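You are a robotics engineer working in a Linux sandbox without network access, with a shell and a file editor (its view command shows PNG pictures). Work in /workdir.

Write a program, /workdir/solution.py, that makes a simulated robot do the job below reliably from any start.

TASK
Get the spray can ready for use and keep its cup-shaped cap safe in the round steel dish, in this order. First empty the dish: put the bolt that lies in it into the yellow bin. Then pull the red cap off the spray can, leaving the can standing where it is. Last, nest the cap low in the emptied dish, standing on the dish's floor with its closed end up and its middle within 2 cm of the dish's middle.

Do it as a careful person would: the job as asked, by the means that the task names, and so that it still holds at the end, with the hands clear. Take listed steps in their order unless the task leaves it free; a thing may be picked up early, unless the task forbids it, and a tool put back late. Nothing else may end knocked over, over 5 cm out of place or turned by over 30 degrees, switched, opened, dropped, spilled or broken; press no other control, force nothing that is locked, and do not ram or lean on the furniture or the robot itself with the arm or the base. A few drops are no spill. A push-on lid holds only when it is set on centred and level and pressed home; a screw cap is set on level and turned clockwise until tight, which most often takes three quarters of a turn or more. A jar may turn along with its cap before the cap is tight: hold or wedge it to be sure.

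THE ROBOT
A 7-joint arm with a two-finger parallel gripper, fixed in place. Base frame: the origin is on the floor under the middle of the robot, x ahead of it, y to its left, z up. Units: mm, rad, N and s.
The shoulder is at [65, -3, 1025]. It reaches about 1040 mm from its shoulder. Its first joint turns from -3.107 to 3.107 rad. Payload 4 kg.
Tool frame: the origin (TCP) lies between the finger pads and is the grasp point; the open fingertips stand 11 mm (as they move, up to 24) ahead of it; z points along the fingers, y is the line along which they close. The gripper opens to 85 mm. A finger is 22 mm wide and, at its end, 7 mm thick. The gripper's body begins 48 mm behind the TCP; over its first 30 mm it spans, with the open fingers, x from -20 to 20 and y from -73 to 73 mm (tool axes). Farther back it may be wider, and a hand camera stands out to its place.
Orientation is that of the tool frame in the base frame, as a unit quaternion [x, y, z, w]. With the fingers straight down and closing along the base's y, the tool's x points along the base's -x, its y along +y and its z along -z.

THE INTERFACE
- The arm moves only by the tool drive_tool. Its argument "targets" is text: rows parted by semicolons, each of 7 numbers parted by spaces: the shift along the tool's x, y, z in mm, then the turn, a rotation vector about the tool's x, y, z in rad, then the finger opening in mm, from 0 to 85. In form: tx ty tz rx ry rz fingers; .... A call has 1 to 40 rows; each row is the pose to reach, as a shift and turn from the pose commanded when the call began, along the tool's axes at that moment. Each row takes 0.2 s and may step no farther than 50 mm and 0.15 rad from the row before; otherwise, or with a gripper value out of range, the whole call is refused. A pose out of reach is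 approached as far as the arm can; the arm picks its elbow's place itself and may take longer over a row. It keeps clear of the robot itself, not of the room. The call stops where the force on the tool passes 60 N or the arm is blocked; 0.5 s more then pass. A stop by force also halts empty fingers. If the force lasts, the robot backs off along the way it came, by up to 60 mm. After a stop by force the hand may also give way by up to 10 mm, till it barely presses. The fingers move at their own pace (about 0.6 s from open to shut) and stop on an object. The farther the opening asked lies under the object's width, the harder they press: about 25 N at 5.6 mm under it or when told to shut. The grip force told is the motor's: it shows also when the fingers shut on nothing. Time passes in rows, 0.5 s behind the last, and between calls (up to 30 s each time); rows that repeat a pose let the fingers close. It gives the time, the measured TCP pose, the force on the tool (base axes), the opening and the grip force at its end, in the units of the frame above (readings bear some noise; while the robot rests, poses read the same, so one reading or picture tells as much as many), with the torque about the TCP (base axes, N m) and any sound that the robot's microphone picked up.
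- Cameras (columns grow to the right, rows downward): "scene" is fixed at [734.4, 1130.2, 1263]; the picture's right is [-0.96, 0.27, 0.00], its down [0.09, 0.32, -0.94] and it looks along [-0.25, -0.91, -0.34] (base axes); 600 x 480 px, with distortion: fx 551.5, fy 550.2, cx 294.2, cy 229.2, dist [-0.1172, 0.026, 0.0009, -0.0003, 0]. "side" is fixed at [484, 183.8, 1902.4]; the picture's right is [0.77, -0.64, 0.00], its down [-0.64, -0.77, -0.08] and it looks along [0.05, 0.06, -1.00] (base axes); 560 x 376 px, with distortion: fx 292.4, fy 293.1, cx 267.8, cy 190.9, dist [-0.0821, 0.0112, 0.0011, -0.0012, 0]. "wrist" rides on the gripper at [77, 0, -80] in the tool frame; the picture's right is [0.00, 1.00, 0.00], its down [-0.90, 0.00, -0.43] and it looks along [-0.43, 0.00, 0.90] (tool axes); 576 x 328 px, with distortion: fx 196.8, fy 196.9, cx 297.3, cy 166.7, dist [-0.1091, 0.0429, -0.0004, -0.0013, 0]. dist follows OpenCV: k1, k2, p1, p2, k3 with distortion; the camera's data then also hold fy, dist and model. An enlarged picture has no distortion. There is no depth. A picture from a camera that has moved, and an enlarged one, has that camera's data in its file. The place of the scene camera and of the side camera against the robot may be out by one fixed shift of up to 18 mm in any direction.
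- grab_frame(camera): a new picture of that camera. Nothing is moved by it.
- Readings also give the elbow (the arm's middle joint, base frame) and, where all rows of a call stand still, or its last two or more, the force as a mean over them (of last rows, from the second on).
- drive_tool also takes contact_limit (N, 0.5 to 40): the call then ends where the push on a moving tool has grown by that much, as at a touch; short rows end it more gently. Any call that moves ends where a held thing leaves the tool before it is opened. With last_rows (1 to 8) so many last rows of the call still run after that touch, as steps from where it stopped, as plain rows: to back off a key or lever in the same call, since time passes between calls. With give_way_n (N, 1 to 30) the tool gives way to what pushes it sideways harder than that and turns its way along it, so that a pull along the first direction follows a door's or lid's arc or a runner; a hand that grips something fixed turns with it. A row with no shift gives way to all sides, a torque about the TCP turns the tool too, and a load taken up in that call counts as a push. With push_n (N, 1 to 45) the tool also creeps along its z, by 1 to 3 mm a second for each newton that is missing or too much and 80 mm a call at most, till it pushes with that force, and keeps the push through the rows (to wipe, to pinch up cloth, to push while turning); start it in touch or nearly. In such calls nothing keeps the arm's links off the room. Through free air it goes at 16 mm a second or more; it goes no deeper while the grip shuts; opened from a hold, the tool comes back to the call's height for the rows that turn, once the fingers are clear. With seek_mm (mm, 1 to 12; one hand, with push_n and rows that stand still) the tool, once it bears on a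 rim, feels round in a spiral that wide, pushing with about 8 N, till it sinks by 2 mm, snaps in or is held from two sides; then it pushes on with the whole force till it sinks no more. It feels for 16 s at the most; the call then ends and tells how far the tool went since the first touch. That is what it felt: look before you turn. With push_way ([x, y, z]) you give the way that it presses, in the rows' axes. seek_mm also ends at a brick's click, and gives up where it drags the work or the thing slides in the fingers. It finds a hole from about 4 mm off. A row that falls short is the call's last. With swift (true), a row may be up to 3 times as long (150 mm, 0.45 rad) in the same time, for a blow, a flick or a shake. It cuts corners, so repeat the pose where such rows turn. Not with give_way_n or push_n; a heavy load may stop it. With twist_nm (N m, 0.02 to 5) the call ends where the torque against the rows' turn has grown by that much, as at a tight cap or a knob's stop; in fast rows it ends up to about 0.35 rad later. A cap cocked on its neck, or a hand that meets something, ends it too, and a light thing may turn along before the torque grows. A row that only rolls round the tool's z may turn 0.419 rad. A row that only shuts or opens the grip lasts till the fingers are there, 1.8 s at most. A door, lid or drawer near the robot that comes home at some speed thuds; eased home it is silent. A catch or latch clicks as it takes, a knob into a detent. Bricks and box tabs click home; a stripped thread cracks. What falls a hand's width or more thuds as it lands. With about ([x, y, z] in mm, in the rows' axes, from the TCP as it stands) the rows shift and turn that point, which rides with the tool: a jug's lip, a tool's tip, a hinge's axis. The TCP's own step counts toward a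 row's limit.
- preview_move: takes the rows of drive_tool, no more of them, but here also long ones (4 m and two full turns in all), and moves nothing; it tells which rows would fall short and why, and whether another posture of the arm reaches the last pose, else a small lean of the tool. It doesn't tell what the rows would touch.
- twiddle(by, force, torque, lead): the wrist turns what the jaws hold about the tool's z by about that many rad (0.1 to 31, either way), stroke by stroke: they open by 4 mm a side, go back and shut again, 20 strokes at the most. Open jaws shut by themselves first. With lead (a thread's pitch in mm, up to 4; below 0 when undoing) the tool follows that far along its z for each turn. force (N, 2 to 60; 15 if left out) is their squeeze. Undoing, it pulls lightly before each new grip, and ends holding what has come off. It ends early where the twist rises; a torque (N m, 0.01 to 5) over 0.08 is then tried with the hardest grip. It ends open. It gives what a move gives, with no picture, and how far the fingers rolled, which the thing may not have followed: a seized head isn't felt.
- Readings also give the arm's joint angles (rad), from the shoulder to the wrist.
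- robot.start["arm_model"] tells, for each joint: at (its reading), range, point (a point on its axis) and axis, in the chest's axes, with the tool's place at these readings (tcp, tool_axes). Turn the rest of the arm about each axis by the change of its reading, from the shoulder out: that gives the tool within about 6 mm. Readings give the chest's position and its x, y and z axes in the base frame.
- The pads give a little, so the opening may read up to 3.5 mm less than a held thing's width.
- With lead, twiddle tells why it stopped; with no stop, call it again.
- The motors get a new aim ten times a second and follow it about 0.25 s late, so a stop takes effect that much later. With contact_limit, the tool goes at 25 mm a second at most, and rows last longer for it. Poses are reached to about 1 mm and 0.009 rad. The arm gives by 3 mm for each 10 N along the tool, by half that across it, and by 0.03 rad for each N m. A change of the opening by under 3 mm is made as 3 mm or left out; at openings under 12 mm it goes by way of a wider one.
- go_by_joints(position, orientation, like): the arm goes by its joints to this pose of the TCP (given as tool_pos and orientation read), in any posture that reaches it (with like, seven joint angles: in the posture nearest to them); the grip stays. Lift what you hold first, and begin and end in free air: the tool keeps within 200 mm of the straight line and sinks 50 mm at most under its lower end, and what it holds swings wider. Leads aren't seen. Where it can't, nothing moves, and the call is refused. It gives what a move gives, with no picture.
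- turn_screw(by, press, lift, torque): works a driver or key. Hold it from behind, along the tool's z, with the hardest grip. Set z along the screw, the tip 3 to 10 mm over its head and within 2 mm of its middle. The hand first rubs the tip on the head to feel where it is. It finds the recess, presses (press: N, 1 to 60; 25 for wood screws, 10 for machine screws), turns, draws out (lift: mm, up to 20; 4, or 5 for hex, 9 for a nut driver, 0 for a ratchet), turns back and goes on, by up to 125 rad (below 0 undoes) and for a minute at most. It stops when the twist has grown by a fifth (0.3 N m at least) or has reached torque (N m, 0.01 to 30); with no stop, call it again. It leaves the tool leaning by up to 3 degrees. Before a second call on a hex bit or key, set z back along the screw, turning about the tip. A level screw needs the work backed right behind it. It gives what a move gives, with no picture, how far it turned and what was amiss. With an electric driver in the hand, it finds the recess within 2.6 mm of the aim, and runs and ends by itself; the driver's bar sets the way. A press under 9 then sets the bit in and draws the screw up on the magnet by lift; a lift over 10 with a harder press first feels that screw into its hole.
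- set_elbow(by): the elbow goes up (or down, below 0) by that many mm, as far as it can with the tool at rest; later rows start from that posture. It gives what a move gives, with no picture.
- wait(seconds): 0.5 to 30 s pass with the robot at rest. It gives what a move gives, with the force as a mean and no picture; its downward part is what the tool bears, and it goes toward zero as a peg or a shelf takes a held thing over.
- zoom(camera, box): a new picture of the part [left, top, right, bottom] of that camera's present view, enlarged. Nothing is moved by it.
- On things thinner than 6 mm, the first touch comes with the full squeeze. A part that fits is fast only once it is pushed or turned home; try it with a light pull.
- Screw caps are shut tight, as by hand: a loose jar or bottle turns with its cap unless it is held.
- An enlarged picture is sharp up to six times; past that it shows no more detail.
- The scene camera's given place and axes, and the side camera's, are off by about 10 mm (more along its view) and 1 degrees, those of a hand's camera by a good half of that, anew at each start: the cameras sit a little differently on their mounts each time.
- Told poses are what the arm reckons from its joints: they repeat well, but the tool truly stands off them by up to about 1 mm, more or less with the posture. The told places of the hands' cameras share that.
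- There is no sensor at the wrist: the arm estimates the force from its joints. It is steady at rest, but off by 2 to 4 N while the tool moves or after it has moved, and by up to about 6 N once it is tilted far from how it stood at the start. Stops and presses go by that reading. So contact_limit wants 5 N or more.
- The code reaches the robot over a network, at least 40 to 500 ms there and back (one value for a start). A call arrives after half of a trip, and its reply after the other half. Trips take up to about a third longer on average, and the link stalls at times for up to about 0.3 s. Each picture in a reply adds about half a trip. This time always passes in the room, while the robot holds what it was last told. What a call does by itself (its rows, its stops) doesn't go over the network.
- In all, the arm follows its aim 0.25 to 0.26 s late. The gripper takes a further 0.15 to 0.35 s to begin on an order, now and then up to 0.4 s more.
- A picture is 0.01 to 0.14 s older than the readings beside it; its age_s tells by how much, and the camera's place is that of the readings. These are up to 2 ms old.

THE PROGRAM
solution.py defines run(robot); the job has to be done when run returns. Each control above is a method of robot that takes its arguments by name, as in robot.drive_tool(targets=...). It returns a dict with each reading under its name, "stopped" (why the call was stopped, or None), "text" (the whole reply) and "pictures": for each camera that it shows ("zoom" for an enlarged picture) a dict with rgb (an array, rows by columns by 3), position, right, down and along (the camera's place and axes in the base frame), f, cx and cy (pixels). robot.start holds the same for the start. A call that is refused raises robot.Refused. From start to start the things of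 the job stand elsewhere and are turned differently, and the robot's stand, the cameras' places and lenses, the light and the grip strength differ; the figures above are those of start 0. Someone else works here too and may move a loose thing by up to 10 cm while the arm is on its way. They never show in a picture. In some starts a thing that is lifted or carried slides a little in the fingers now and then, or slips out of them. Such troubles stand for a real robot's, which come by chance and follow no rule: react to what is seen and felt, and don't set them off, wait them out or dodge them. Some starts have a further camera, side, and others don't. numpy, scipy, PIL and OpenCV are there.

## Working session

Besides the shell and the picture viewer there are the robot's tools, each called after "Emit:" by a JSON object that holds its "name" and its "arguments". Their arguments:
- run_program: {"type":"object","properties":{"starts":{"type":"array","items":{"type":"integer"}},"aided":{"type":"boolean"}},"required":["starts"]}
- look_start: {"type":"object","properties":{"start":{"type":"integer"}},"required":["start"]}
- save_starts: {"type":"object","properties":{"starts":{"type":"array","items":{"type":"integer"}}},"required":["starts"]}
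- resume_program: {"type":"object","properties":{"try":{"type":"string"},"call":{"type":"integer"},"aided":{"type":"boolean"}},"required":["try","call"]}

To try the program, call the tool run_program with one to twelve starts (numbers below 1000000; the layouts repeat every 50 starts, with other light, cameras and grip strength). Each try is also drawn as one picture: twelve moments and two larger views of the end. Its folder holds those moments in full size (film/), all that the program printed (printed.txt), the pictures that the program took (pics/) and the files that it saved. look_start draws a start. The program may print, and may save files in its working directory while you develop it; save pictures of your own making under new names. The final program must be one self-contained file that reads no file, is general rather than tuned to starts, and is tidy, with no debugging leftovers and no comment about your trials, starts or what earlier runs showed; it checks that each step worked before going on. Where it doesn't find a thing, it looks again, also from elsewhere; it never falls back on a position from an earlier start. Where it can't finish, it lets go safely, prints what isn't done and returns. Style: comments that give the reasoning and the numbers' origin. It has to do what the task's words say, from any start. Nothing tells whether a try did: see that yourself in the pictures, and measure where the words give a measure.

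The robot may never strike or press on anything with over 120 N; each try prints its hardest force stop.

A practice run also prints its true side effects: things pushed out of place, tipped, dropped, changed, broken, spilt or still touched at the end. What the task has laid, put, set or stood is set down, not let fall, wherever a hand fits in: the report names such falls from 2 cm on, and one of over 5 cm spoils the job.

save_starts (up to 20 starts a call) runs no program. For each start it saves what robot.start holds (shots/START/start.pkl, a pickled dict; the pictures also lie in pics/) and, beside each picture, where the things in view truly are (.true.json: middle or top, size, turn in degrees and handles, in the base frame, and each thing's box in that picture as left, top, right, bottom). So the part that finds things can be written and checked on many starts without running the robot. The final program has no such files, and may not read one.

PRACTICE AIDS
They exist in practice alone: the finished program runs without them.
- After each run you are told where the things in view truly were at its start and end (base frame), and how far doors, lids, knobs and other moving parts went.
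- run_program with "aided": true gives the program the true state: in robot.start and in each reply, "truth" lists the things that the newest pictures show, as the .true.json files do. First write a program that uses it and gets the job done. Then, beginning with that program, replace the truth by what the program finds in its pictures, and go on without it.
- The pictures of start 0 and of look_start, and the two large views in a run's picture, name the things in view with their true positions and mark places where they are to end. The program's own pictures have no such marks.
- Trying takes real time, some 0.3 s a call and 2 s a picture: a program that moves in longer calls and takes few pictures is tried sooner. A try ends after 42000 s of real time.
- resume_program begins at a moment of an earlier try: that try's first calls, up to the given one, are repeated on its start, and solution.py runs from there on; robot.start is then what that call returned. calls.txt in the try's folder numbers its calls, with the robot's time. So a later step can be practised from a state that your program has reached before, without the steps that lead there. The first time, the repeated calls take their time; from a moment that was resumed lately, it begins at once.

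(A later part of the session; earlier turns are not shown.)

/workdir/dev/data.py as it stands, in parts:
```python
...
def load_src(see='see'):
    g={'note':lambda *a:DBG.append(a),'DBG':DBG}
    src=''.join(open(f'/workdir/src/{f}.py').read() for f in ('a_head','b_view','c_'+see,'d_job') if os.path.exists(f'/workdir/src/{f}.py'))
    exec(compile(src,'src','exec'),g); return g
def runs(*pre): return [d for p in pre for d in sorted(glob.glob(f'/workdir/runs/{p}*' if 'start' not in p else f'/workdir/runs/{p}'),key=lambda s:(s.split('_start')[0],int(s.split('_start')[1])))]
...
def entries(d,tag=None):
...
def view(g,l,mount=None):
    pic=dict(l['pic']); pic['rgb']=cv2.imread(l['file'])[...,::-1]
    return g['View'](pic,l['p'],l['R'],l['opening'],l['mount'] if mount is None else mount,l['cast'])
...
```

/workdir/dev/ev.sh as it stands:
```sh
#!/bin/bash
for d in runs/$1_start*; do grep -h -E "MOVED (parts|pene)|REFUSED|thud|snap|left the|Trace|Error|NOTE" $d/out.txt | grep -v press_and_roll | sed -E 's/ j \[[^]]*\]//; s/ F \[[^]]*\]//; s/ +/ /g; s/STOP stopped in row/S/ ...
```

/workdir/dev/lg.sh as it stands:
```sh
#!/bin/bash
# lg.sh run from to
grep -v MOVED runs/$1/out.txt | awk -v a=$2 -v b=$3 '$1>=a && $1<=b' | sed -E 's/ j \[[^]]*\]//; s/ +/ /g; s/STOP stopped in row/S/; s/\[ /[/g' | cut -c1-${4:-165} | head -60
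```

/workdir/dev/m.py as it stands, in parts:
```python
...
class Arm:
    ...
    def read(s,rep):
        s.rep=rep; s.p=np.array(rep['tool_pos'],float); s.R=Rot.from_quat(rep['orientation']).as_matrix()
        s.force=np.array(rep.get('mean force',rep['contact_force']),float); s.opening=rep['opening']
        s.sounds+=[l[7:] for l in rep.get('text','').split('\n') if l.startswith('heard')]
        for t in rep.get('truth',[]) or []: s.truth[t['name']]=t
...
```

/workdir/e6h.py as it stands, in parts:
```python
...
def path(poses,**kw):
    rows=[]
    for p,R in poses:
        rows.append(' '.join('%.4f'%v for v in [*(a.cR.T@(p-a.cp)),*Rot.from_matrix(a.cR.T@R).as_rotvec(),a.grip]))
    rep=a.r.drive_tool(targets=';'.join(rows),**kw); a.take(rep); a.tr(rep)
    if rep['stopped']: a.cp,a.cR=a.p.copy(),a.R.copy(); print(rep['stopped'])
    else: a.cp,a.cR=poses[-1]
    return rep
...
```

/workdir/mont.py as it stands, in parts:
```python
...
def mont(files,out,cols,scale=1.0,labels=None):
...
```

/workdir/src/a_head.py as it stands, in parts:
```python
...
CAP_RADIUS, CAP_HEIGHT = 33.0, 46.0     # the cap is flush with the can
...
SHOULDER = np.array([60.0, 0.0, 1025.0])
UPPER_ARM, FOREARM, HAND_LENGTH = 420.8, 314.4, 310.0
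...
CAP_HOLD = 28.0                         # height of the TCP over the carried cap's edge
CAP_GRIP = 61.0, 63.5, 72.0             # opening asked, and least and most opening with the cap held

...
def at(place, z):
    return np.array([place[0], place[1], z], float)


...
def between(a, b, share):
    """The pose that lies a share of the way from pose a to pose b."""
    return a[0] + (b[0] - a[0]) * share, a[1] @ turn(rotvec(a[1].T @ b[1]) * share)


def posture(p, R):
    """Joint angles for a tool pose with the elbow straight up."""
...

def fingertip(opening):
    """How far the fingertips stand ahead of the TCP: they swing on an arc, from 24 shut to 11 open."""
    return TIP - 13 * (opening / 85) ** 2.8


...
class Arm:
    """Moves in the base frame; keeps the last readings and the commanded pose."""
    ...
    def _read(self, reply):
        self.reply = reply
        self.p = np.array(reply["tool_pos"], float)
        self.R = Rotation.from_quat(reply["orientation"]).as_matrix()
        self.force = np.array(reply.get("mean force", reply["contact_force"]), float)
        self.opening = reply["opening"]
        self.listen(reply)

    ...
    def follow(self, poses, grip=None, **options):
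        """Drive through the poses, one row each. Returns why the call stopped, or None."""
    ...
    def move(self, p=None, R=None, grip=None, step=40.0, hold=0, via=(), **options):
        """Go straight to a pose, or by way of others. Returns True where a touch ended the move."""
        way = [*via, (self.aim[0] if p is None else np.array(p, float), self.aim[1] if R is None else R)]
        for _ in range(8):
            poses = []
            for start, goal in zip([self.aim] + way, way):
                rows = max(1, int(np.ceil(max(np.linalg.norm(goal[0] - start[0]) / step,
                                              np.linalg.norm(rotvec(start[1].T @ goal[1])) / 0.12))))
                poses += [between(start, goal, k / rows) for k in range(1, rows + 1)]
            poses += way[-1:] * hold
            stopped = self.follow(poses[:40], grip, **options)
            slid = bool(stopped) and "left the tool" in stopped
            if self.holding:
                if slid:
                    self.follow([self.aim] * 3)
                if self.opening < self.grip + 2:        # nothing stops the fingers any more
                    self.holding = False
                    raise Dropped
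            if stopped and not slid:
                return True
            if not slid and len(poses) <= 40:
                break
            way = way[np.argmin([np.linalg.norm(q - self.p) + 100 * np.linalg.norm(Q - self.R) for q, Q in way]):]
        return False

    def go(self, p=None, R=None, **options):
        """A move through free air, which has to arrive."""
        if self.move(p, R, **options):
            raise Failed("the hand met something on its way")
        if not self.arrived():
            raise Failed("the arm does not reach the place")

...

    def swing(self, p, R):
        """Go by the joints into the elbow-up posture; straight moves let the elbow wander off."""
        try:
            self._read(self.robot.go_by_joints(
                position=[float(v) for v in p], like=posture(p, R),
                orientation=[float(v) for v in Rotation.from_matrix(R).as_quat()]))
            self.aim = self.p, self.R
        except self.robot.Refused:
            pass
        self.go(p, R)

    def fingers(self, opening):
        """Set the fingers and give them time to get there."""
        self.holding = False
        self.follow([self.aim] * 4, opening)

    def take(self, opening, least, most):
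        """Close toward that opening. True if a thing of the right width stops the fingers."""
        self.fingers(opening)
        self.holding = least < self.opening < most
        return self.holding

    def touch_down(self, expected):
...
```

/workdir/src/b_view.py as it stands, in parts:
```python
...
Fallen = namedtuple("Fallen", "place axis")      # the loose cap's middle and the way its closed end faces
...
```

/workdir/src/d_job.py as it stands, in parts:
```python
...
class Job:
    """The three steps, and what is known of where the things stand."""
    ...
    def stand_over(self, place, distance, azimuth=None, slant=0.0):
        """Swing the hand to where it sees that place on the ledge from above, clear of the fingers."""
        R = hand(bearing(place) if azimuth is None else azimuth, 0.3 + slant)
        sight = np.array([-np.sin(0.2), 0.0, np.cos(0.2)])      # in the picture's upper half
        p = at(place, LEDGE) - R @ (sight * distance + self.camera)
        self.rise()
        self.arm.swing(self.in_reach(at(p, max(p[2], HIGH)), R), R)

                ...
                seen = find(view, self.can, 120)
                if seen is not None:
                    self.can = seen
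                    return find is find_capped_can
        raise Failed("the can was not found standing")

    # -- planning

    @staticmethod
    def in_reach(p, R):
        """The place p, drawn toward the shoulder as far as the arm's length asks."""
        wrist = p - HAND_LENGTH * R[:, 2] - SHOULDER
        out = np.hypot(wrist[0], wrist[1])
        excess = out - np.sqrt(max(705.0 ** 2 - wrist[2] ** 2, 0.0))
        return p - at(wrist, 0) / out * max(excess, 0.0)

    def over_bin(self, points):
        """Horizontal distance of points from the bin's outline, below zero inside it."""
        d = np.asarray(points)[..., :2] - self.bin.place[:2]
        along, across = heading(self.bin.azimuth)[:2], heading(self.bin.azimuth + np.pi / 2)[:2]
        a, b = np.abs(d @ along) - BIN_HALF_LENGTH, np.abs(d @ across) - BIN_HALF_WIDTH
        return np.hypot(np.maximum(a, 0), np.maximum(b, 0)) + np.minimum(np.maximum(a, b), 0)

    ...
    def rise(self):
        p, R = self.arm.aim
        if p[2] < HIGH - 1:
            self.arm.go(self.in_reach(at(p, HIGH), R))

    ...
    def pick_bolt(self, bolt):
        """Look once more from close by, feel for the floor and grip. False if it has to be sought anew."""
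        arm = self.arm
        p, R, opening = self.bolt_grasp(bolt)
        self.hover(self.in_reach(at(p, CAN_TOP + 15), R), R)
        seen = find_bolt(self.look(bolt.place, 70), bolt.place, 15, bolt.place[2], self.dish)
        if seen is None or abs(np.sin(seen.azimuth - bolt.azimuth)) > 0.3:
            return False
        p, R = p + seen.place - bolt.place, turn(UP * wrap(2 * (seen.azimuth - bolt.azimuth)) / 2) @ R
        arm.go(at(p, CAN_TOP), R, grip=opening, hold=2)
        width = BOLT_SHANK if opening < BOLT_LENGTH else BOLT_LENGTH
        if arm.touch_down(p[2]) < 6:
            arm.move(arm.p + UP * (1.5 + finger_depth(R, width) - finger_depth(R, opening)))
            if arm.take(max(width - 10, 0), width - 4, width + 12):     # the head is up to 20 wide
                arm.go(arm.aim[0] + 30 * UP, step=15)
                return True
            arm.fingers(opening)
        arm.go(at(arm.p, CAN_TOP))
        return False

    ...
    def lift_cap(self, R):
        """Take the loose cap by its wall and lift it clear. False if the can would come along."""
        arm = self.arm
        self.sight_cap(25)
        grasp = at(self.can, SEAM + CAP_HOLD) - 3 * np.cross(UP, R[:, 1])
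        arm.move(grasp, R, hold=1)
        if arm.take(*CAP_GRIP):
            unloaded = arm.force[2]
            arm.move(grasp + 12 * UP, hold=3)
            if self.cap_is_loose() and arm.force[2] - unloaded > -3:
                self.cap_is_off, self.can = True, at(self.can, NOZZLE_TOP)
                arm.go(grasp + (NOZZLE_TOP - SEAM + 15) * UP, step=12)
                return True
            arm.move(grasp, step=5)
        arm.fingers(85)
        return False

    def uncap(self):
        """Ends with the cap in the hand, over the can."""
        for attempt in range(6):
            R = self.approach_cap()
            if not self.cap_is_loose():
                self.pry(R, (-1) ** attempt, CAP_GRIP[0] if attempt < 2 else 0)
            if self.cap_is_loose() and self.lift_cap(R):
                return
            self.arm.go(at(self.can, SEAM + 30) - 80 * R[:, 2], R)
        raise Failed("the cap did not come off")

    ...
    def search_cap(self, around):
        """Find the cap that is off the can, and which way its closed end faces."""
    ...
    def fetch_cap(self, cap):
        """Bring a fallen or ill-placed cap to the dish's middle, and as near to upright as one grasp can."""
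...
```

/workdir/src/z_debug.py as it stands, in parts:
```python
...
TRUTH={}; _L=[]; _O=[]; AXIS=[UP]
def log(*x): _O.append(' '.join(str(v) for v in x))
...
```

Emit:
{"name": "run_program", "arguments": {"starts": [2,8,13,4,6,11], "aided": true}}

```text
start 2: the program ran to its end; ended at 131 s after 89 calls; force stops 0; side effects: none; picture: runs/040_start2/film.png
truly, at the start (base frame, mm): bolt middle [585.0, 200.0, 803.0], turned -90.0 degrees; parts bin middle [621.0, -24.0, 842.0], turned -179.0 degrees; penetrating oil can middle [604.0, 631.0, 861.0], turned -163.0 degrees; lid middle [604.0, 631.0, 933.0], turned -163.0 degrees; parts dish top [585.0, 200.0, 794.0], turned -90.0 degrees
truly, at the end (base frame, mm): bolt middle [622.0, -42.0, 793.0], turned -90.0 degrees; parts bin middle [621.0, -24.0, 843.0], turned -179.0 degrees; penetrating oil can middle [602.0, 636.0, 861.0], turned -165.0 degrees; lid middle [587.0, 201.0, 817.0], turned -173.0 degrees; parts dish top [585.0, 200.0, 794.0], turned -90.0 degrees; steel parts dish middle [585.0, 200.0, 801.0], turned -90.0 degrees
Done: the bolt lies in the bin, the can stands open, and the cap is nested in the dish.

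start 8: the program ran to its end; ended at 147 s after 83 calls; force stops 0; side effects: none; picture: runs/040_start8/film.png
truly, at the start (base frame, mm): bolt middle [535.0, 150.0, 803.0], turned -90.0 degrees; parts bin middle [490.0, -258.0, 842.0], turned 88.0 degrees; penetrating oil can middle [435.0, 371.0, 861.0], turned 149.0 degrees; lid middle [435.0, 371.0, 933.0], turned 149.0 degrees; parts dish top [535.0, 150.0, 794.0], turned -90.0 degrees
truly, at the end (base frame, mm): bolt middle [512.0, -259.0, 793.0], turned -3.0 degrees; parts bin middle [490.0, -258.0, 843.0], turned 88.0 degrees; penetrating oil can middle [434.0, 373.0, 861.0], turned 147.0 degrees; lid middle [540.0, 149.0, 817.0], turned 154.0 degrees; parts dish top [535.0, 150.0, 794.0], turned -90.0 degrees; steel parts dish middle [535.0, 150.0, 801.0], turned -90.0 degrees
Done: the bolt lies in the bin, the can stands open, and the cap is nested in the dish.

start 13: the program ran to its end; ended at 189 s after 98 calls; force stops 0; side effects: none; picture: runs/040_start13/film.png
truly, at the start (base frame, mm): bolt middle [535.0, 200.0, 803.0], turned -90.0 degrees; parts bin middle [557.0, -228.0, 842.0], turned -162.0 degrees; penetrating oil can middle [626.0, 531.0, 861.0], turned -45.0 degrees; lid middle [626.0, 531.0, 933.0], turned -45.0 degrees; parts dish top [535.0, 200.0, 794.0], turned -90.0 degrees
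truly, at the end (base frame, mm): bolt middle [564.0, -247.0, 793.0], turned -73.0 degrees; parts bin middle [557.0, -228.0, 843.0], turned -162.0 degrees; penetrating oil can middle [623.0, 534.0, 861.0], turned -42.0 degrees; lid middle [533.0, 202.0, 817.0], turned -36.0 degrees; parts dish top [535.0, 200.0, 794.0], turned -90.0 degrees; steel parts dish middle [535.0, 200.0, 801.0], turned -90.0 degrees
Done: the bolt lies in the bin, the can stands open, and the cap is nested in the dish.

start 4: the program ran to its end; ended at 124 s after 84 calls; force stops 0; side effects: none; picture: runs/040_start4/film.png
truly, at the start (base frame, mm): bolt middle [585.0, 200.0, 803.0], turned -90.0 degrees; parts bin middle [567.0, -165.0, 842.0], turned 30.0 degrees; penetrating oil can middle [613.0, 336.0, 861.0], turned 2.0 degrees; lid middle [613.0, 336.0, 933.0], turned 2.0 degrees; parts dish top [585.0, 200.0, 794.0], turned -90.0 degrees
truly, at the end (base frame, mm): bolt middle [555.0, -150.0, 793.0], turned -61.0 degrees; parts bin middle [567.0, -165.0, 843.0], turned 30.0 degrees; penetrating oil can middle [613.0, 338.0, 861.0], turned 2.0 degrees; lid middle [587.0, 200.0, 817.0], turned -9.0 degrees; parts dish top [585.0, 200.0, 794.0], turned -90.0 degrees; steel parts dish middle [585.0, 200.0, 801.0], turned -90.0 degrees
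Done: the bolt lies in the bin, the can stands open, and the cap is nested in the dish.

start 6: the program ran to its end; ended at 144 s after 88 calls; force stops 0; side effects: none; picture: runs/040_start6/film.png
truly, at the start (base frame, mm): bolt middle [585.0, 200.0, 803.0], turned -90.0 degrees; parts bin middle [556.0, -214.0, 842.0], turned -13.0 degrees; penetrating oil can middle [670.0, 552.0, 861.0], turned 108.0 degrees; lid middle [670.0, 552.0, 933.0], turned 108.0 degrees; parts dish top [585.0, 200.0, 794.0], turned -90.0 degrees; steel parts dish middle [585.0, 200.0, 801.0], turned -90.0 degrees
truly, at the end (base frame, mm): bolt middle [552.0, -233.0, 793.0], turned -104.0 degrees; parts bin middle [556.0, -214.0, 843.0], turned -13.0 degrees; penetrating oil can middle [669.0, 559.0, 861.0], turned 100.0 degrees; lid middle [586.0, 201.0, 817.0], turned 120.0 degrees; parts dish top [585.0, 200.0, 794.0], turned -90.0 degrees; steel parts dish middle [585.0, 200.0, 801.0], turned -90.0 degrees
Done: the bolt lies in the bin, the can stands open, and the cap is nested in the dish.

start 11: the program ran to its end; ended at 350 s after 222 calls; force stops 0; side effects: lubricant can/cap on the floor; lubricant can/cap was dropped, not set down; picture: runs/040_start11/film.png
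truly, at the start (base frame, mm): bolt middle [535.0, 250.0, 803.0], turned -90.0 degrees; parts bin middle [573.0, -44.0, 842.0], turned -5.0 degrees; penetrating oil can middle [548.0, 414.0, 861.0], turned 30.0 degrees; lid middle [548.0, 414.0, 933.0], turned 30.0 degrees; parts dish top [535.0, 250.0, 794.0], turned -90.0 degrees
truly, at the end (base frame, mm): 
Trouble: the cap was not found
Trouble: the cap was not found
Trouble: the cap was not found
Trouble: the cap was not found
Not done: the cap is not nested in the dish
```

```bash
cd /workdir && dev/ev.sh 040 170; grep -n "lift_cap" runs/040_start11/out.txt | head -3 | cut -c1-40
```

```text
11:  NOTE bin [580.3 -45.8 1.5] 1.28 0.96
11:  NOTE dish [541.5 248.5] 0.39
11:  NOTE capped [551.8 415.2 -0.5] 1.08 0.8
11:  NOTE bin [576.6 -45. 1.5] 1.18 0.96
11:  NOTE dish [538.5 251.5] 0.53
11:  NOTE bolt [539.3 252.3] 4.71 2.04
11:  NOTE bolt [539.3 251.5] 4.71 1.88
11:  NOTE bolt [538.5 257.8] 4.84 1.81
13:  NOTE bin [ 556.9 -224.5 1.9] 1.43 0.96
13:  NOTE dish [532.5 199. ] 0.4
13:  NOTE capped [626.1 531.4 -0.1] 0.66 0.96
13:  NOTE bin [ 555.6 -227.5 1.9] 1.04 0.97
13:  NOTE dish [532.5 200.5] 0.52
13:  NOTE bolt [533.3 200.5] 4.71 2.01
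13:  NOTE bolt [533.3 200.5] 4.71 1.75
13:  NOTE bolt [534.9 199.7] 4.71 1.91
2:  NOTE bin [618.4 -21.1 1.6] 1.26 0.96
2:  NOTE dish [585. 199.] 0.43
2:  NOTE capped [606.1 629.6 0.2] 0.62 0.97
2:  NOTE bin [620.1 -23.6 1.6] 0.56 0.98
2:  NOTE dish [583.5 199. ] 0.5
2:  NOTE bolt [584.3 199. ] 4.71 1.89
2:  NOTE bolt [584.3 199. ] 4.71 1.8
2:  NOTE bolt [585.1 198.2] 4.71 1.85
4:  NOTE bin [ 565.7 -163.5 2.1] 1.26 0.95
4:  NOTE dish [582. 199.] 0.42
4:  NOTE capped [611.5 336.1 -0.3] 0.78 0.96
4:  NOTE bin [ 565.1 -163.4 2.1] 0.76 0.98
4:  NOTE dish [582. 199.] 0.51
4:  NOTE bolt [582.8 199.8] 4.71 2.07
4:  NOTE bolt [582.8 199. ] 4.71 1.88
4:  NOTE bolt [585.2 203.8] 4.71 1.87
6:  NOTE bin [ 559. -216.3 1.4] 1.03 0.97
6:  NOTE dish [586.5 197.5] 0.41
6:  NOTE capped [669.9 550.2 0.1] 0.73 0.96
6:  NOTE bin [ 556.3 -214.6 1.3] 0.67 0.98
6:  NOTE dish [585. 199.] 0.53
6:  NOTE bolt [585.8 199. ] 4.71 1.97
6:  NOTE bolt [585. 198.2] 4.71 1.82
6:  NOTE bolt [588.2 199. ] 4.71 1.78
8:  NOTE bin [ 493.5 -258.5 -0. ] 0.98 0.98
8:  NOTE dish [537. 149.5] 0.43
8:  NOTE capped [436. 371. -0.2] 0.69 0.95
8:  NOTE bin [ 490.8 -257.3 3.1] 0.74 0.97
8:  NOTE dish [535.5 151. ] 0.53
8:  NOTE bolt [536.3 151. ] 4.71 2.02
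8:  NOTE bolt [535.5 151. ] 4.71 1.82
8:  NOTE bolt [536.3 152.6] 4.71 1.94
71:57 zoom sight_cap/lift_cap
73:58 105s lift_cap/uncap [544.5 418.8 9
75:60 109s lift_cap/uncap [544.5 418.3 9
```

```bash
cd /workdir && sed -i 's/|NOTE//' dev/ev.sh && dev/ev.sh 040 190; dev/lg.sh 040_start11 42 68 190
```

```text
11: 71 130s swing/stand_over [ 477.8 358.5 1109.1] o 85.2 0.0 l [96, 253, 89]/83 c [548, 418, 861]/0 heard: thud, thud 
42 82s pry/uncap [544.6 414.8 925.3] F [0.7 -0.8 0.9] o 85.2 0.0 l [548, 414, 933]/0 c [548, 414, 861]/0 
43 zoom sight_cap/pry
44 84s pry/uncap [544.1 414.7 924.9] F [0.9 0. 1.3] o 85.2 0.0 l [548, 414, 933]/0 c [548, 414, 861]/0 
45 87s pry/uncap [544.1 414. 924.7] F [1.3 -0.3 1.2] o 65.5 21.0 l [548, 415, 933]/0 c [548, 414, 861]/0 
46 88s shift/press_and_roll [544.5 413.8 924.6] F [-0. -2.3 7.5] o 65.5 20.8 l [548, 415, 933]/0 c [548, 414, 861]/0 
47 90s shift/press_and_roll [544.5 413.9 924.5] F [-0. -3.2 10.1] o 65.5 20.3 l [548, 415, 933]/0 c [548, 414, 861]/0 
48 91s shift/press_and_roll [545.1 413.3 924.4] F [0.2 -4.2 9.3] o 65.5 20.4 l [549, 414, 933]/0 c [549, 414, 861]/0 
49 92s shift/press_and_roll [544.6 414.1 923.3] F [-0.3 -4.1 8.1] o 65.5 20.9 l [548, 414, 936]/3 c [548, 416, 861]/0 heard: pop 
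50 94s shift/press_and_roll [544.3 415.3 922.2] F [0.1 -2.8 9.1] o 65.5 20.9 l [548, 416, 935]/3 c [547, 417, 861]/0 
51 95s shift/press_and_roll [544.2 415.1 921.8] F [2.1 -1.9 9.4] o 66.0 20.7 l [548, 415, 935]/3 c [547, 417, 861]/0 
52 97s shift/press_and_roll [544.2 414.8 922.3] F [1. -2.6 9.6] o 66.5 20.7 l [548, 415, 936]/5 c [547, 417, 861]/0 
53 98s shift/pry [544.4 414.2 922.5] F [-0.4 0.4 1.4] o 66.5 21.3 l [549, 414, 936]/5 c [547, 417, 861]/0 
54 100s pry/uncap [543.9 414.3 922.4] F [0.1 0.3 0.8] o 71.5 0.0 l [548, 417, 935]/3 c [548, 418, 861]/0 
55 102s pry/uncap [544.3 413.7 924.8] F [-0.7 0.5 0. ] o 71.5 0.1 l [548, 418, 934]/0 c [548, 418, 861]/0 
56 104s pry/uncap [544.1 413.7 924.6] F [-0.3 -0.1 0.4] o 85.2 0.1 l [548, 418, 934]/0 c [548, 418, 861]/0 
57 zoom sight_cap/lift_cap
58 105s lift_cap/uncap [544.5 418.8 937.5] F [1.1 -0.9 0.5] o 85.2 0.0 l [548, 418, 934]/0 c [548, 418, 861]/0 
59 108s fingers/take [544.7 418. 938.1] F [1.2 -1.3 0.4] o 65.2 7.8 l [548, 418, 934]/0 c [548, 418, 861]/0 
60 109s lift_cap/uncap [544.5 418.3 949.5] F [0.9 -0.8 -0.6] o 65.2 7.9 l [547, 419, 946]/0 c [548, 418, 861]/0 
61 110s lift_cap/uncap [545. 417.9 983.8] F [0.2 0.3 -1.5] o 65.2 8.3 l [548, 418, 980]/1 c [548, 418, 861]/0 
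62 112s carry/nest_cap [544.9 418.1 986.5] F [0.5 -0.2 -1.2] o 65.2 7.9 l [548, 419, 983]/1 c [548, 418, 861]/0 
63 114s carry/nest_cap [538.2 252. 871.4] F [0.8 -2.3 0.4] o 65.2 8.6 l [541, 252, 868]/0 c [548, 418, 861]/0 
64 zoom nest_cap/keep_cap
65 116s carry/set_in_dish [538.2 252.1 871.3] F [0.3 -1.4 -0.3] o 65.2 8.2 l [541, 252, 868]/0 c [548, 418, 861]/0 
66 117s carry/set_in_dish [536.8 252.3 871.1] F [0.9 -2. -0.3] o 65.2 8.7 l [540, 252, 868]/0 c [548, 418, 861]/0 
67 119s touch_down/set_in_dish [536.6 252.1 851.5] F [0.7 -2.5 0.6] o 65.2 8.4 l [539, 252, 848]/0 c [548, 418, 861]/0 
68 121s touch_down/set_in_dish [537.1 252.1 820. ] F [0. -1.5 -0.1] o 62.8 4.0 l [540, 252, 818]/0 c [548, 418, 861]/0 S 9: the force on the tool changed by as much a
```

View /workdir/runs/040_start11/film.png

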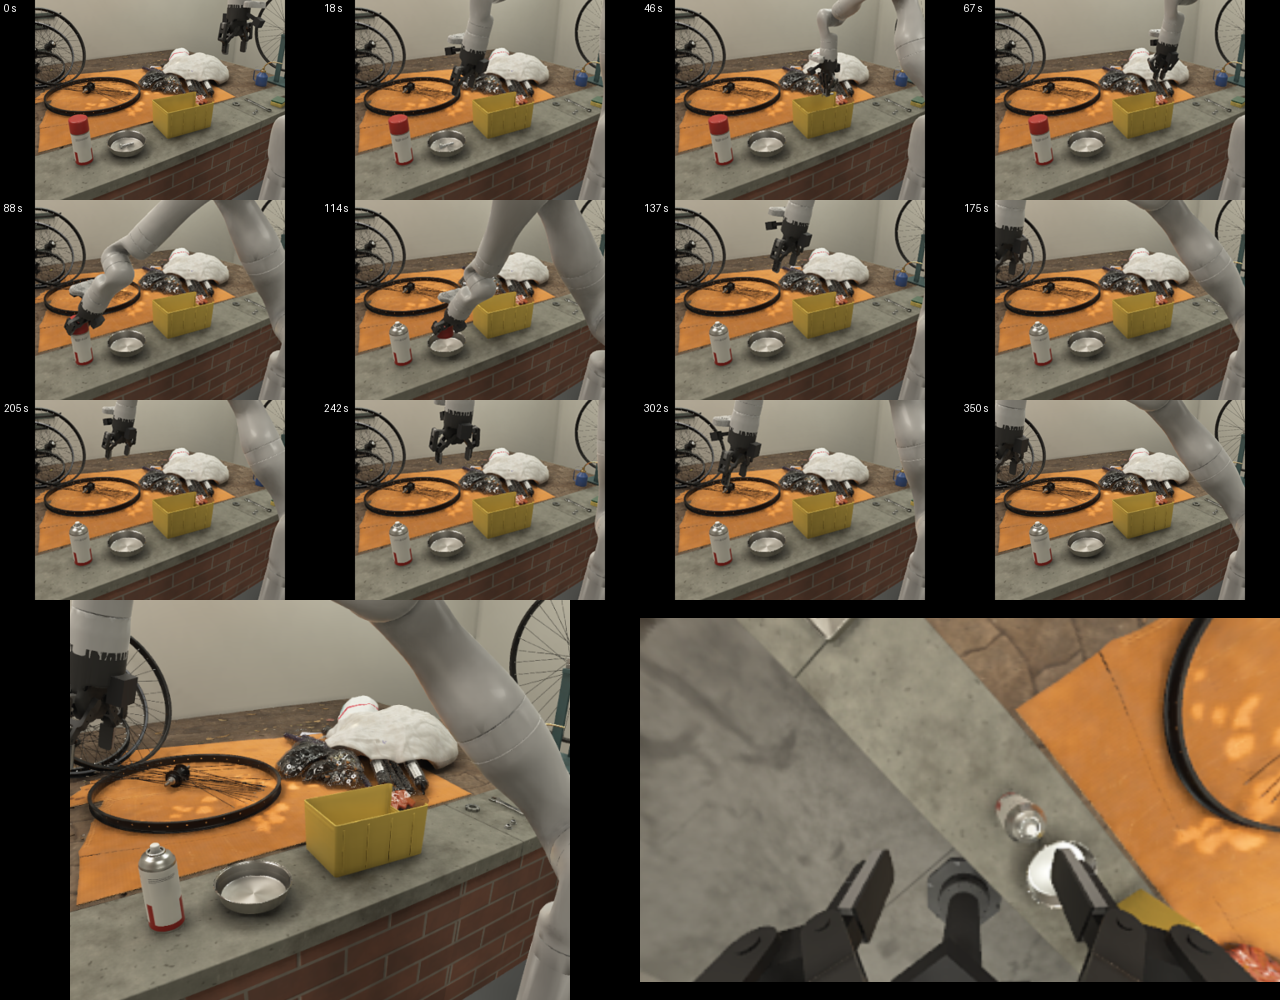

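```bash
cd /workdir && dev/lg.sh 040_start11 68 72 150; for r in 039_start0 039_start1 040_start2 040_start8 040_start13 040_start4 040_start6; do echo $r $(grep -E "take|lift_cap/|nest_cap |set_in_dish" runs/$r/out.txt | grep " l \[" | grep -oE " o [0-9.]+ [0-9.]+" | sed 's/ o //' | tr '\n' '|'); done; grep -h -A6 "touch_down/set_in_dish" runs/040_start13/out.txt | sed -E 's/ j \[[^]]*\]//; s/ +/ /g' | cut -c1-170 | head -5
```

```text
68 121s touch_down/set_in_dish [537.1 252.1 820. ] F [0. -1.5 -0.1] o 62.8 4.0 l [540, 252, 818]/0 c [548, 418, 861]/0 S 9: the force on the tool chan
69 124s rise/keep_cap [537.7 253.1 1040.4] F [-0.4 -0.1 -1.2] o 62.8 4.4 l [541, 253, 1038]/0 c [548, 418, 861]/0 
70 129s swing/stand_over [477.8 358.5 1109.1] F [-0.3 0.4 -0.5] o 62.8 4.6 l [479, 360, 1106]/23 c [548, 418, 861]/0 
71 130s swing/stand_over [477.8 358.5 1109.1] F [-0.3 0.5 -0.4] o 85.2 0.0 l [96, 253, 89]/83 c [548, 418, 861]/0 heard: thud, thud 
72 zoom locate_can/keep_cap
039_start0 85.2 0.0|66.3 14.9|66.3 14.3|66.3 15.0|66.3 14.2|65.1 12.9|65.1 12.8|65.1 12.9|65.1 12.9|65.1 12.5|65.1 12.4|81.6 0.0|81.6 0.0|
039_start1 85.2 0.0|66.0 10.8|66.0 10.8|66.0 10.7|66.0 10.2|66.0 10.8|66.0 10.9|66.0 10.4|66.0 10.9|66.0 10.9|66.0 10.9|82.3 0.1|82.3 0.1|
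040_start2 84.8 0.1|65.6 16.2|65.6 15.3|65.6 9.8|63.4 7.5|63.4 7.9|63.4 6.9|63.4 7.6|63.4 7.4|63.4 7.2|63.4 7.1|80.0 0.1|79.7 0.1|
040_start8 85.1 0.0|65.5 14.9|65.5 15.2|65.5 15.4|65.5 14.8|65.5 15.0|65.5 15.5|65.5 15.4|65.5 15.0|65.1 14.6|65.1 14.4|81.7 0.1|81.7 0.1|
040_start13 85.2 0.1|64.8 16.7|64.8 16.7|64.8 16.3|64.8 16.6|64.8 16.9|64.8 17.1|64.8 16.8|64.8 17.4|64.8 16.6|64.8 17.1|81.2 0.2|81.2 0.1|
040_start4 85.1 0.1|65.2 9.4|65.2 9.0|65.2 9.5|65.2 9.7|65.2 10.0|65.2 9.8|65.2 9.1|65.2 9.5|65.2 9.8|65.2 10.1|81.5 0.0|81.5 0.1|
040_start6 84.9 0.0|64.8 13.6|64.8 13.3|64.8 13.1|64.8 12.7|64.8 12.4|64.8 12.9|64.8 13.6|64.8 12.8|64.8 12.7|64.8 13.3|81.2 0.0|81.2 0.0|
81 160s touch_down/set_in_dish [531.8 200.4 851.6] F [ 0. -2.4 2.1] o 64.8 17.4 l [534, 202, 848]/0 c [623, 534, 861]/0 
82 163s touch_down/set_in_dish [532.1 200.7 820.8] F [ 0.6 -2.2 0.3] o 64.8 16.6 l [534, 203, 817]/0 c [623, 534, 861]/0 STOP stopped in row 9: the force on the tool chan
83 164s set_in_dish/nest_cap [531.3 200.5 821.7] F [ 1.7 -2.2 -1.2] o 64.8 17.1 l [533, 202, 818]/0 c [623, 534, 861]/0 
84 166s fingers/set_in_dish [531.4 200.5 821.8] F [ 1.6 -2.3 -1.1] o 81.2 0.2 l [533, 202, 817]/0 c [623, 534, 861]/0 
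85 168s set_in_dish/nest_cap [531.5 200.8 882. ] F [ 0.8 -2.3 -1.9] o 81.2 0.1 l [533, 202, 817]/0 c [623, 534, 861]/0 
```

```bash
cd /workdir && sed -i 's/^CAP_GRIP = 61.0, 63.5, 72.0 /CAP_GRIP = 56.0, 60.0, 72.0 /' src/a_head.py && sed -i 's/CAP_GRIP\[0\] if attempt < 2 else 0/62 if attempt < 2 else 0/' src/d_job.py && cat >> src/z_debug.py <<'E'
_take=Arm.take; _RT=[None]
def _tk(s,*a): _RT[0]=s.R.T@AXIS[0]; return _take(s,*a)
Arm.take=_tk
_sid=Job.set_in_dish
def _sd(s,R,*a):
    r=_sid(s,R,*a); AXIS[0]=R@_RT[0]; log('   NOTE axis',AXIS[0]*10,TRUTH.get('lid')); return r
Job.set_in_dish=_sd
E
cat > dev/x_flip.py <<'E'
_kc=Job.keep_cap
def kc(self):
    _kc(self); Job.keep_cap=_kc
    for _ in range(4):
        cap=self.search_cap(self.dish)
        if cap.axis[2]<0: break
        self.fetch_cap(Fallen(cap.place,-cap.axis)); self.rise(); self.arm.grip=85.
    _kc(self)
Job.keep_cap=kc
E
./mk see "$(cat dev/x_flip.py)"
```

```text
(no output)
```

Emit:
{"name": "run_program", "arguments": {"starts": [11,0,1], "aided": true}}

```text
start 11: the program ran to its end; ended at 212 s after 127 calls; force stops 0; side effects: none; picture: runs/041_start11/film.png
truly, at the start (base frame, mm): bolt middle [535.0, 250.0, 803.0], turned -90.0 degrees; parts bin middle [573.0, -44.0, 842.0], turned -5.0 degrees; penetrating oil can middle [548.0, 414.0, 861.0], turned 30.0 degrees; lid middle [548.0, 414.0, 933.0], turned 30.0 degrees; parts dish top [535.0, 250.0, 794.0], turned -90.0 degrees
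truly, at the end (base frame, mm): bolt middle [574.0, -68.0, 793.0], turned -95.0 degrees; parts bin middle [573.0, -44.0, 843.0], turned -5.0 degrees; penetrating oil can middle [547.0, 417.0, 861.0], turned 29.0 degrees; lid middle [537.0, 249.0, 817.0], turned 19.0 degrees; parts dish top [535.0, 250.0, 794.0], turned -90.0 degrees; steel parts dish middle [535.0, 250.0, 801.0], turned -90.0 degrees
Trouble: the arm does not reach the place
Done: the bolt lies in the bin, the can stands open, and the cap is nested in the dish.

start 0: the program ran to its end; ended at 373 s after 225 calls; force stops 0; side effects: none; picture: runs/041_start0/film.png
truly, at the start (base frame, mm): bolt middle [585.0, 250.0, 803.0], turned -90.0 degrees; parts bin middle [567.0, 26.0, 842.0], turned 123.0 degrees; penetrating oil can middle [620.0, 684.0, 861.0], turned -120.0 degrees; lid middle [620.0, 684.0, 933.0], turned -120.0 degrees; parts dish top [585.0, 250.0, 794.0], turned -90.0 degrees
truly, at the end (base frame, mm): bolt middle [548.0, 17.0, 793.0], turned -148.0 degrees; parts bin middle [567.0, 26.0, 843.0], turned 123.0 degrees; penetrating oil can middle [616.0, 687.0, 861.0], turned -121.0 degrees; lid middle [585.0, 251.0, 817.0], turned 91.0 degrees; parts dish top [585.0, 250.0, 794.0], turned -90.0 degrees; steel parts dish middle [585.0, 250.0, 801.0], turned -90.0 degrees
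Done: the bolt lies in the bin, the can stands open, and the cap is nested in the dish.

start 1: the program ran to its end; ended at 173 s after 109 calls; force stops 0; side effects: none; picture: runs/041_start1/film.png
truly, at the start (base frame, mm): bolt middle [535.0, 150.0, 803.0], turned -90.0 degrees; parts bin middle [462.0, -274.0, 842.0], turned 1.0 degrees; penetrating oil can middle [466.0, 323.0, 861.0], turned 41.0 degrees; lid middle [466.0, 323.0, 933.0], turned 41.0 degrees; parts dish top [535.0, 150.0, 794.0], turned -90.0 degrees
truly, at the end (base frame, mm): bolt middle [463.0, -298.0, 793.0], turned -89.0 degrees; parts bin middle [462.0, -274.0, 843.0], turned 2.0 degrees; penetrating oil can middle [464.0, 327.0, 861.0], turned 42.0 degrees; lid middle [537.0, 152.0, 817.0], turned 37.0 degrees; parts dish top [535.0, 150.0, 794.0], turned -90.0 degrees; steel parts dish middle [535.0, 150.0, 801.0], turned -90.0 degrees
Trouble: the arm does not reach the place
Done: the bolt lies in the bin, the can stands open, and the cap is nested in the dish.
```

```bash
cd /workdir && f(){ sed -E 's/ F \[[^]]*\]//; s/ +/ /g; s/STOP stopped in row/S/; s/\[ /[/g; s/ c \[[^]]*\]\/[0-9]+//' | cut -c1-190; }; grep -E "fetch_cap|REFUSED|NOTE axis" runs/041_start1/out.txt | f | head; echo; grep -E "fetch_cap|REFUSED|NOTE axis" runs/041_start11/out.txt | f | head -20; echo;  grep -E "take|touch_down/set|REFUSED|NOTE axis" runs/041_start0/out.txt | f | tail -22
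```

```text
 NOTE axis [-0. -0. 10.] {'name': 'lid', 'centre': [537.0, 152.0, 817.0], 'size': [66.0, 66.0, 46.0], 'yaw': 37.0, 'tilt': 0, 'foot_top_z': [794.0, 839.0]}
REFUSED go_by_joints ['swing', 'hover', 'fetch_cap', 'kc'] it found no way there; nothing moved

 NOTE axis [-0. 0. 10.] {'name': 'lid', 'centre': [537.0, 249.0, 817.0], 'size': [66.0, 66.0, 46.0], 'yaw': 19.0, 'tilt': 0, 'foot_top_z': [794.0, 839.0]}
REFUSED go_by_joints ['swing', 'hover', 'fetch_cap', 'kc'] it found no way there; nothing moved

69 102s touch_down/set_in_dish [585.3 249.3 851.3] o 64.8 25.0 j [-0.2 0.8 -0.7 2. 0.2 -0. 0.5] l [583, 248, 847]/3 
70 104s touch_down/set_in_dish [586.3 249.4 822. ] o 64.8 24.3 j [-0.2 0.8 -0.6 2. 0.2 -0.1 0.5] l [584, 248, 818]/0 S 9: the force on the tool changed by as much a
 NOTE axis [0. 0.1 10. ] {'name': 'lid', 'centre': [584.0, 247.0, 817.0], 'size': [66.0, 66.0, 46.0], 'yaw': -118.0, 'tilt': 0, 'foot_top_z': [794.0, 839.0]}
98 148s fingers/take [582.4 245.4 821.1] o 60.3 15.1 j [0.4 0.8 0.3 2.2 -2.4 0.9 2.8] l [584, 248, 817]/0 
101 157s touch_down/set_in_dish [582.7 248.4 856.8] o 60.9 13.3 j [1.3 0.9 0.9 1.7 -0.2 0.6 2. ] l [586, 246, 853]/90 
102 159s touch_down/set_in_dish [583.2 247.8 830. ] o 60.3 13.6 j [1.3 1. 0.9 1.7 -0.2 0.5 2. ] l [586, 246, 827]/90 S 8: the force on the tool changed by as much a
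 NOTE axis [-8.7 5. -0.1] {'name': 'lid', 'centre': [587.0, 247.0, 827.0], 'size': [66.0, 66.0, 46.0], 'yaw': 60.0, 'tilt': 90, 'foot_top_z': [786.0, 868.0]}
121 200s fingers/take [585.3 244.8 831.2] o 60.3 14.1 j [0.2 1.3 -0.2 0.6 -0.3 1.8 -0.8] l [585, 245, 827]/90 
124 206s touch_down/set_in_dish [581.7 248.3 847.3] o 60.3 14.1 j [1.3 1. 0.8 1.7 0.6 0.5 -2. ] l [585, 246, 846]/180 
125 208s touch_down/set_in_dish [582.4 248.2 817.5] o 60.3 14.1 j [1.3 1.1 0.8 1.7 0.6 0.5 -2. ] l [586, 246, 817]/180 S 9: the force on the tool changed by as much a
 NOTE axis [0.1 -0.2 -10. ] {'name': 'lid', 'centre': [586.0, 246.0, 817.0], 'size': [66.0, 66.0, 46.0], 'yaw': 135.0, 'tilt': 180, 'foot_top_z': [794.0, 839.0]}
153 254s fingers/take [584.5 244.4 822. ] o 60.9 14.5 j [0.7 1.2 -0. 0.8 0.5 1.6 0.8] l [584, 245, 817]/180 
156 262s touch_down/set_in_dish [582.5 248. 856.6] o 60.9 13.5 j [1.4 1. 0.9 1.8 0.4 0.4 -1.7] l [586, 245, 856]/90 
157 264s touch_down/set_in_dish [582.4 248. 827.1] o 60.9 14.4 j [1.4 1.1 0.9 1.8 0.3 0.4 -1.8] l [586, 245, 827]/90 S 9: the force on the tool changed by as much a
 NOTE axis [8.6 -5.1 -0.1] {'name': 'lid', 'centre': [588.0, 249.0, 827.0], 'size': [66.0, 66.0, 46.0], 'yaw': 60.0, 'tilt': 90, 'foot_top_z': [781.0, 873.0]}
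182 309s fingers/take [586.3 246.2 832. ] o 60.3 14.4 j [0.2 1.3 -0.1 0.6 -0.3 1.8 -0.8] l [586, 247, 827]/90 
185 314s touch_down/set_in_dish [581.4 248. 870.4] o 56.7 0.1 j [1.4 1. 0.8 1.7 0.6 0.5 -1.9] l [595, 236, 817]/0 S 1: the held thing left the tool; the commande
186 315s touch_down/set_in_dish [581.4 248. 870.5] o 56.7 0.1 j [1.4 1. 0.8 1.7 0.6 0.5 -1.9] l [595, 236, 817]/0 
205 348s fingers/take [591.8 234.2 821.8] o 60.9 14.5 j [0.4 0.9 -0. 1.3 0. 1. 0.1] l [595, 237, 817]/0 
208 352s touch_down/set_in_dish [580.7 247.6 850.5] o 60.3 14.1 j [0.4 0.8 -0. 1.3 0. 1.1 0.1] l [584, 250, 845]/0 
209 354s touch_down/set_in_dish [581.7 248.1 821.7] o 60.9 14.0 j [0.4 0.8 -0. 1.3 0. 1. 0.1] l [585, 251, 817]/0 S 9: the force on the tool changed by as much a
 NOTE axis [8.6 -5.1 -0.2] {'name': 'lid', 'centre': [585.0, 251.0, 817.0], 'size': [66.0, 66.0, 46.0], 'yaw': 91.0, 'tilt': 0, 'foot_top_z': [794.0, 839.0]}
```

```bash
cd /workdir && python - <<'E'
s=open('src/a_head.py').read()
old=s[s.index("    def swing(self, p, R):"):s.index("    def fingers(self, opening):")]
new='''    def swing(self, p, R, halvings=3):
        """Go by the joints into the elbow-up posture; straight moves let the elbow wander off."""
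        try:
            self._read(self.robot.go_by_joints(
                position=[float(v) for v in p], like=posture(p, R),
                orientation=[float(v) for v in Rotation.from_matrix(R).as_quat()]))
            self.aim = self.p, self.R
        except self.robot.Refused:
            if halvings:                # the hand would stray too far in one sweep
                q, Q = between(self.aim, (p, R), 0.5)
                self.swing(in_reach(q, Q), Q, halvings - 1)
                self.swing(p, R, halvings - 1)
        self.go(p, R)

'''
s=s.replace(old,new)
s=s.replace('''def fingertip(opening):''','''def in_reach(p, R):
    """The place p, drawn toward the shoulder as far as the arm's length asks."""
    wrist = p - HAND_LENGTH * R[:, 2] - SHOULDER
    out = np.hypot(wrist[0], wrist[1])
    excess = out - np.sqrt(max((UPPER_ARM + FOREARM - 30) ** 2 - wrist[2] ** 2, 0.0))
    return p - at(wrist, 0) / out * max(excess, 0.0)


def fingertip(opening):''')
s=s.replace('''            if self.holding:
                if slid:
                    self.follow([self.aim] * 3)
                if self.opening < self.grip + 2:        # nothing stops the fingers any more
                    self.holding = False
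                    raise Dropped
''','''            if self.holding and (slid or not self.gripping()):
                self.follow([self.aim] * 3)
                if not self.gripping():
                    self.holding = False
                    raise Dropped
''')
s=s.replace('''    def take(self, opening, least, most):
        """Close toward that opening. True if a thing of the right width stops the fingers."""
        self.fingers(opening)
        self.holding = least < self.opening < most
        return self.holding
''','''    def gripping(self):
        """Whether a thing stops the fingers. Their motor shows a force also when they shut on nothing."""
        return self.opening > 5 and (self.reply["grasp_force"] > 2 or self.opening > self.grip + 3)

    def take(self, width):
        """Grip a thing of about that width. Asking for 10 mm less presses fully, and should
        the thing slip, the fingers have little way left in which to fling it."""
        self.fingers(max(width - 10, 0))
        self.holding = self.gripping() and self.opening < width + 12
        return self.holding
''')
s=s.replace("CAP_GRIP = 56.0, 60.0, 72.0             # opening asked, and least and most opening with the cap held\n","")
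open('src/a_head.py','w').write(s)
s=open('src/d_job.py').read()
old=s[s.index("    @staticmethod\n    def in_reach"):s.index("    def over_bin")]
s=s.replace(old,"").replace("self.in_reach","in_reach").replace("arm.take(*CAP_GRIP)","arm.take(2 * CAP_RADIUS)")
s=s.replace("arm.take(max(width - 10, 0), width - 4, width + 12):     # the head is up to 20 wide","arm.take(width):")
open('src/d_job.py','w').write(s)
E
python - <<'E'
import sys; sys.path.insert(0,'/workdir')
from dev.data import *
g=load_src(); ims=[];lab=[]
for l in entries(runs('041_start0')[0],'search_cap'):
    if l['box'][2]-l['box'][0]<570: ims.append(bgr(view(g,l))[:,125:451]); lab.append('%d t%d y%d'%(l['n'],l['truth']['lid']['tilt'],l['truth']['lid']['yaw']))
mont(ims,'/workdir/v/a.png',4,1,lab)
E
grep -E "NOTE (fallen|bare)" runs/041_start0/out.txt | cut -c8-60 | head -40 | paste - - 
```

```text
 bare [615.9 686.8] 0.61	 fallen [581.1 245.7  -0.1] 0.69 0.95
 fallen [581.3 245.4   0. ] 2.72 0.84	 fallen [582.  245.9  -0. ] 0.18 0.98
 fallen [582.1 246.    0. ] 2.7 0.84	 fallen [581.5 245.5  -0.1] 0.76 0.93
 fallen [581.5 245.6   0. ] 2.67 0.85	 fallen [581.9 245.7   0. ] 0.19 0.99
 fallen [581.9 245.8   0. ] 2.71 0.84	 fallen [586.2 244.6   0.4] 3.26 0.82
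 fallen [585.7 245.1  -0.5] 0.95 0.91	 fallen [586.2 244.6  -0.1] 3.42 0.81
 fallen [586.  245.1  -0.5] 0.47 0.96	 fallen [583.6 244.7   0.1] 0.74 0.93
 fallen [583.5 244.6   0. ] 2.66 0.84	 fallen [584.3 244.9   0.2] 1.15 0.93
 fallen [584.1 244.8   0. ] 2.94 0.83	 bare [615.9 686.8] 0.61
 fallen [583.6 244.7   0.1] 0.84 0.95	 fallen [583.7 244.3   0.1] 2.54 0.84
 fallen [584.4 244.8  -0.1] 1.15 0.93	 fallen [584.2 244.6   0. ] 2.94 0.83
 bare [615.9 687.8] 0.62	 fallen [586.4 247.6   0.8] 3.3 0.82
 fallen [585.8 248.2  -0.5] 1.07 0.91	 fallen [586.4 247.3   0. ] 3.35 0.81
 fallen [586.3 247.7  -0.5] 0.53 0.97	 bare [615.9 687.8] 0.62
 fallen [613.7 238.4  -0. ] 15.64 0.49	 fallen [611.9 239.7   2.4] 14.96 0.47
 fallen [592.9 235.1   0. ] 0.76 0.94	 fallen [592.6 235.    0.2] 2.44 0.86
 fallen [592.5 235.   -0. ] 0.23 0.98	 fallen [592.6 234.9   0.7] 2.71 0.84
 bare [615.9 686.8] 0.61	 fallen [582.4 249.3   0.3] 0.82 0.93
 fallen [582.4 249.3  -0. ] 2.59 0.84	 fallen [582.9 249.2  -0. ] 0.19 0.98
 fallen [583.  249.4   0. ] 2.7 0.84	
```

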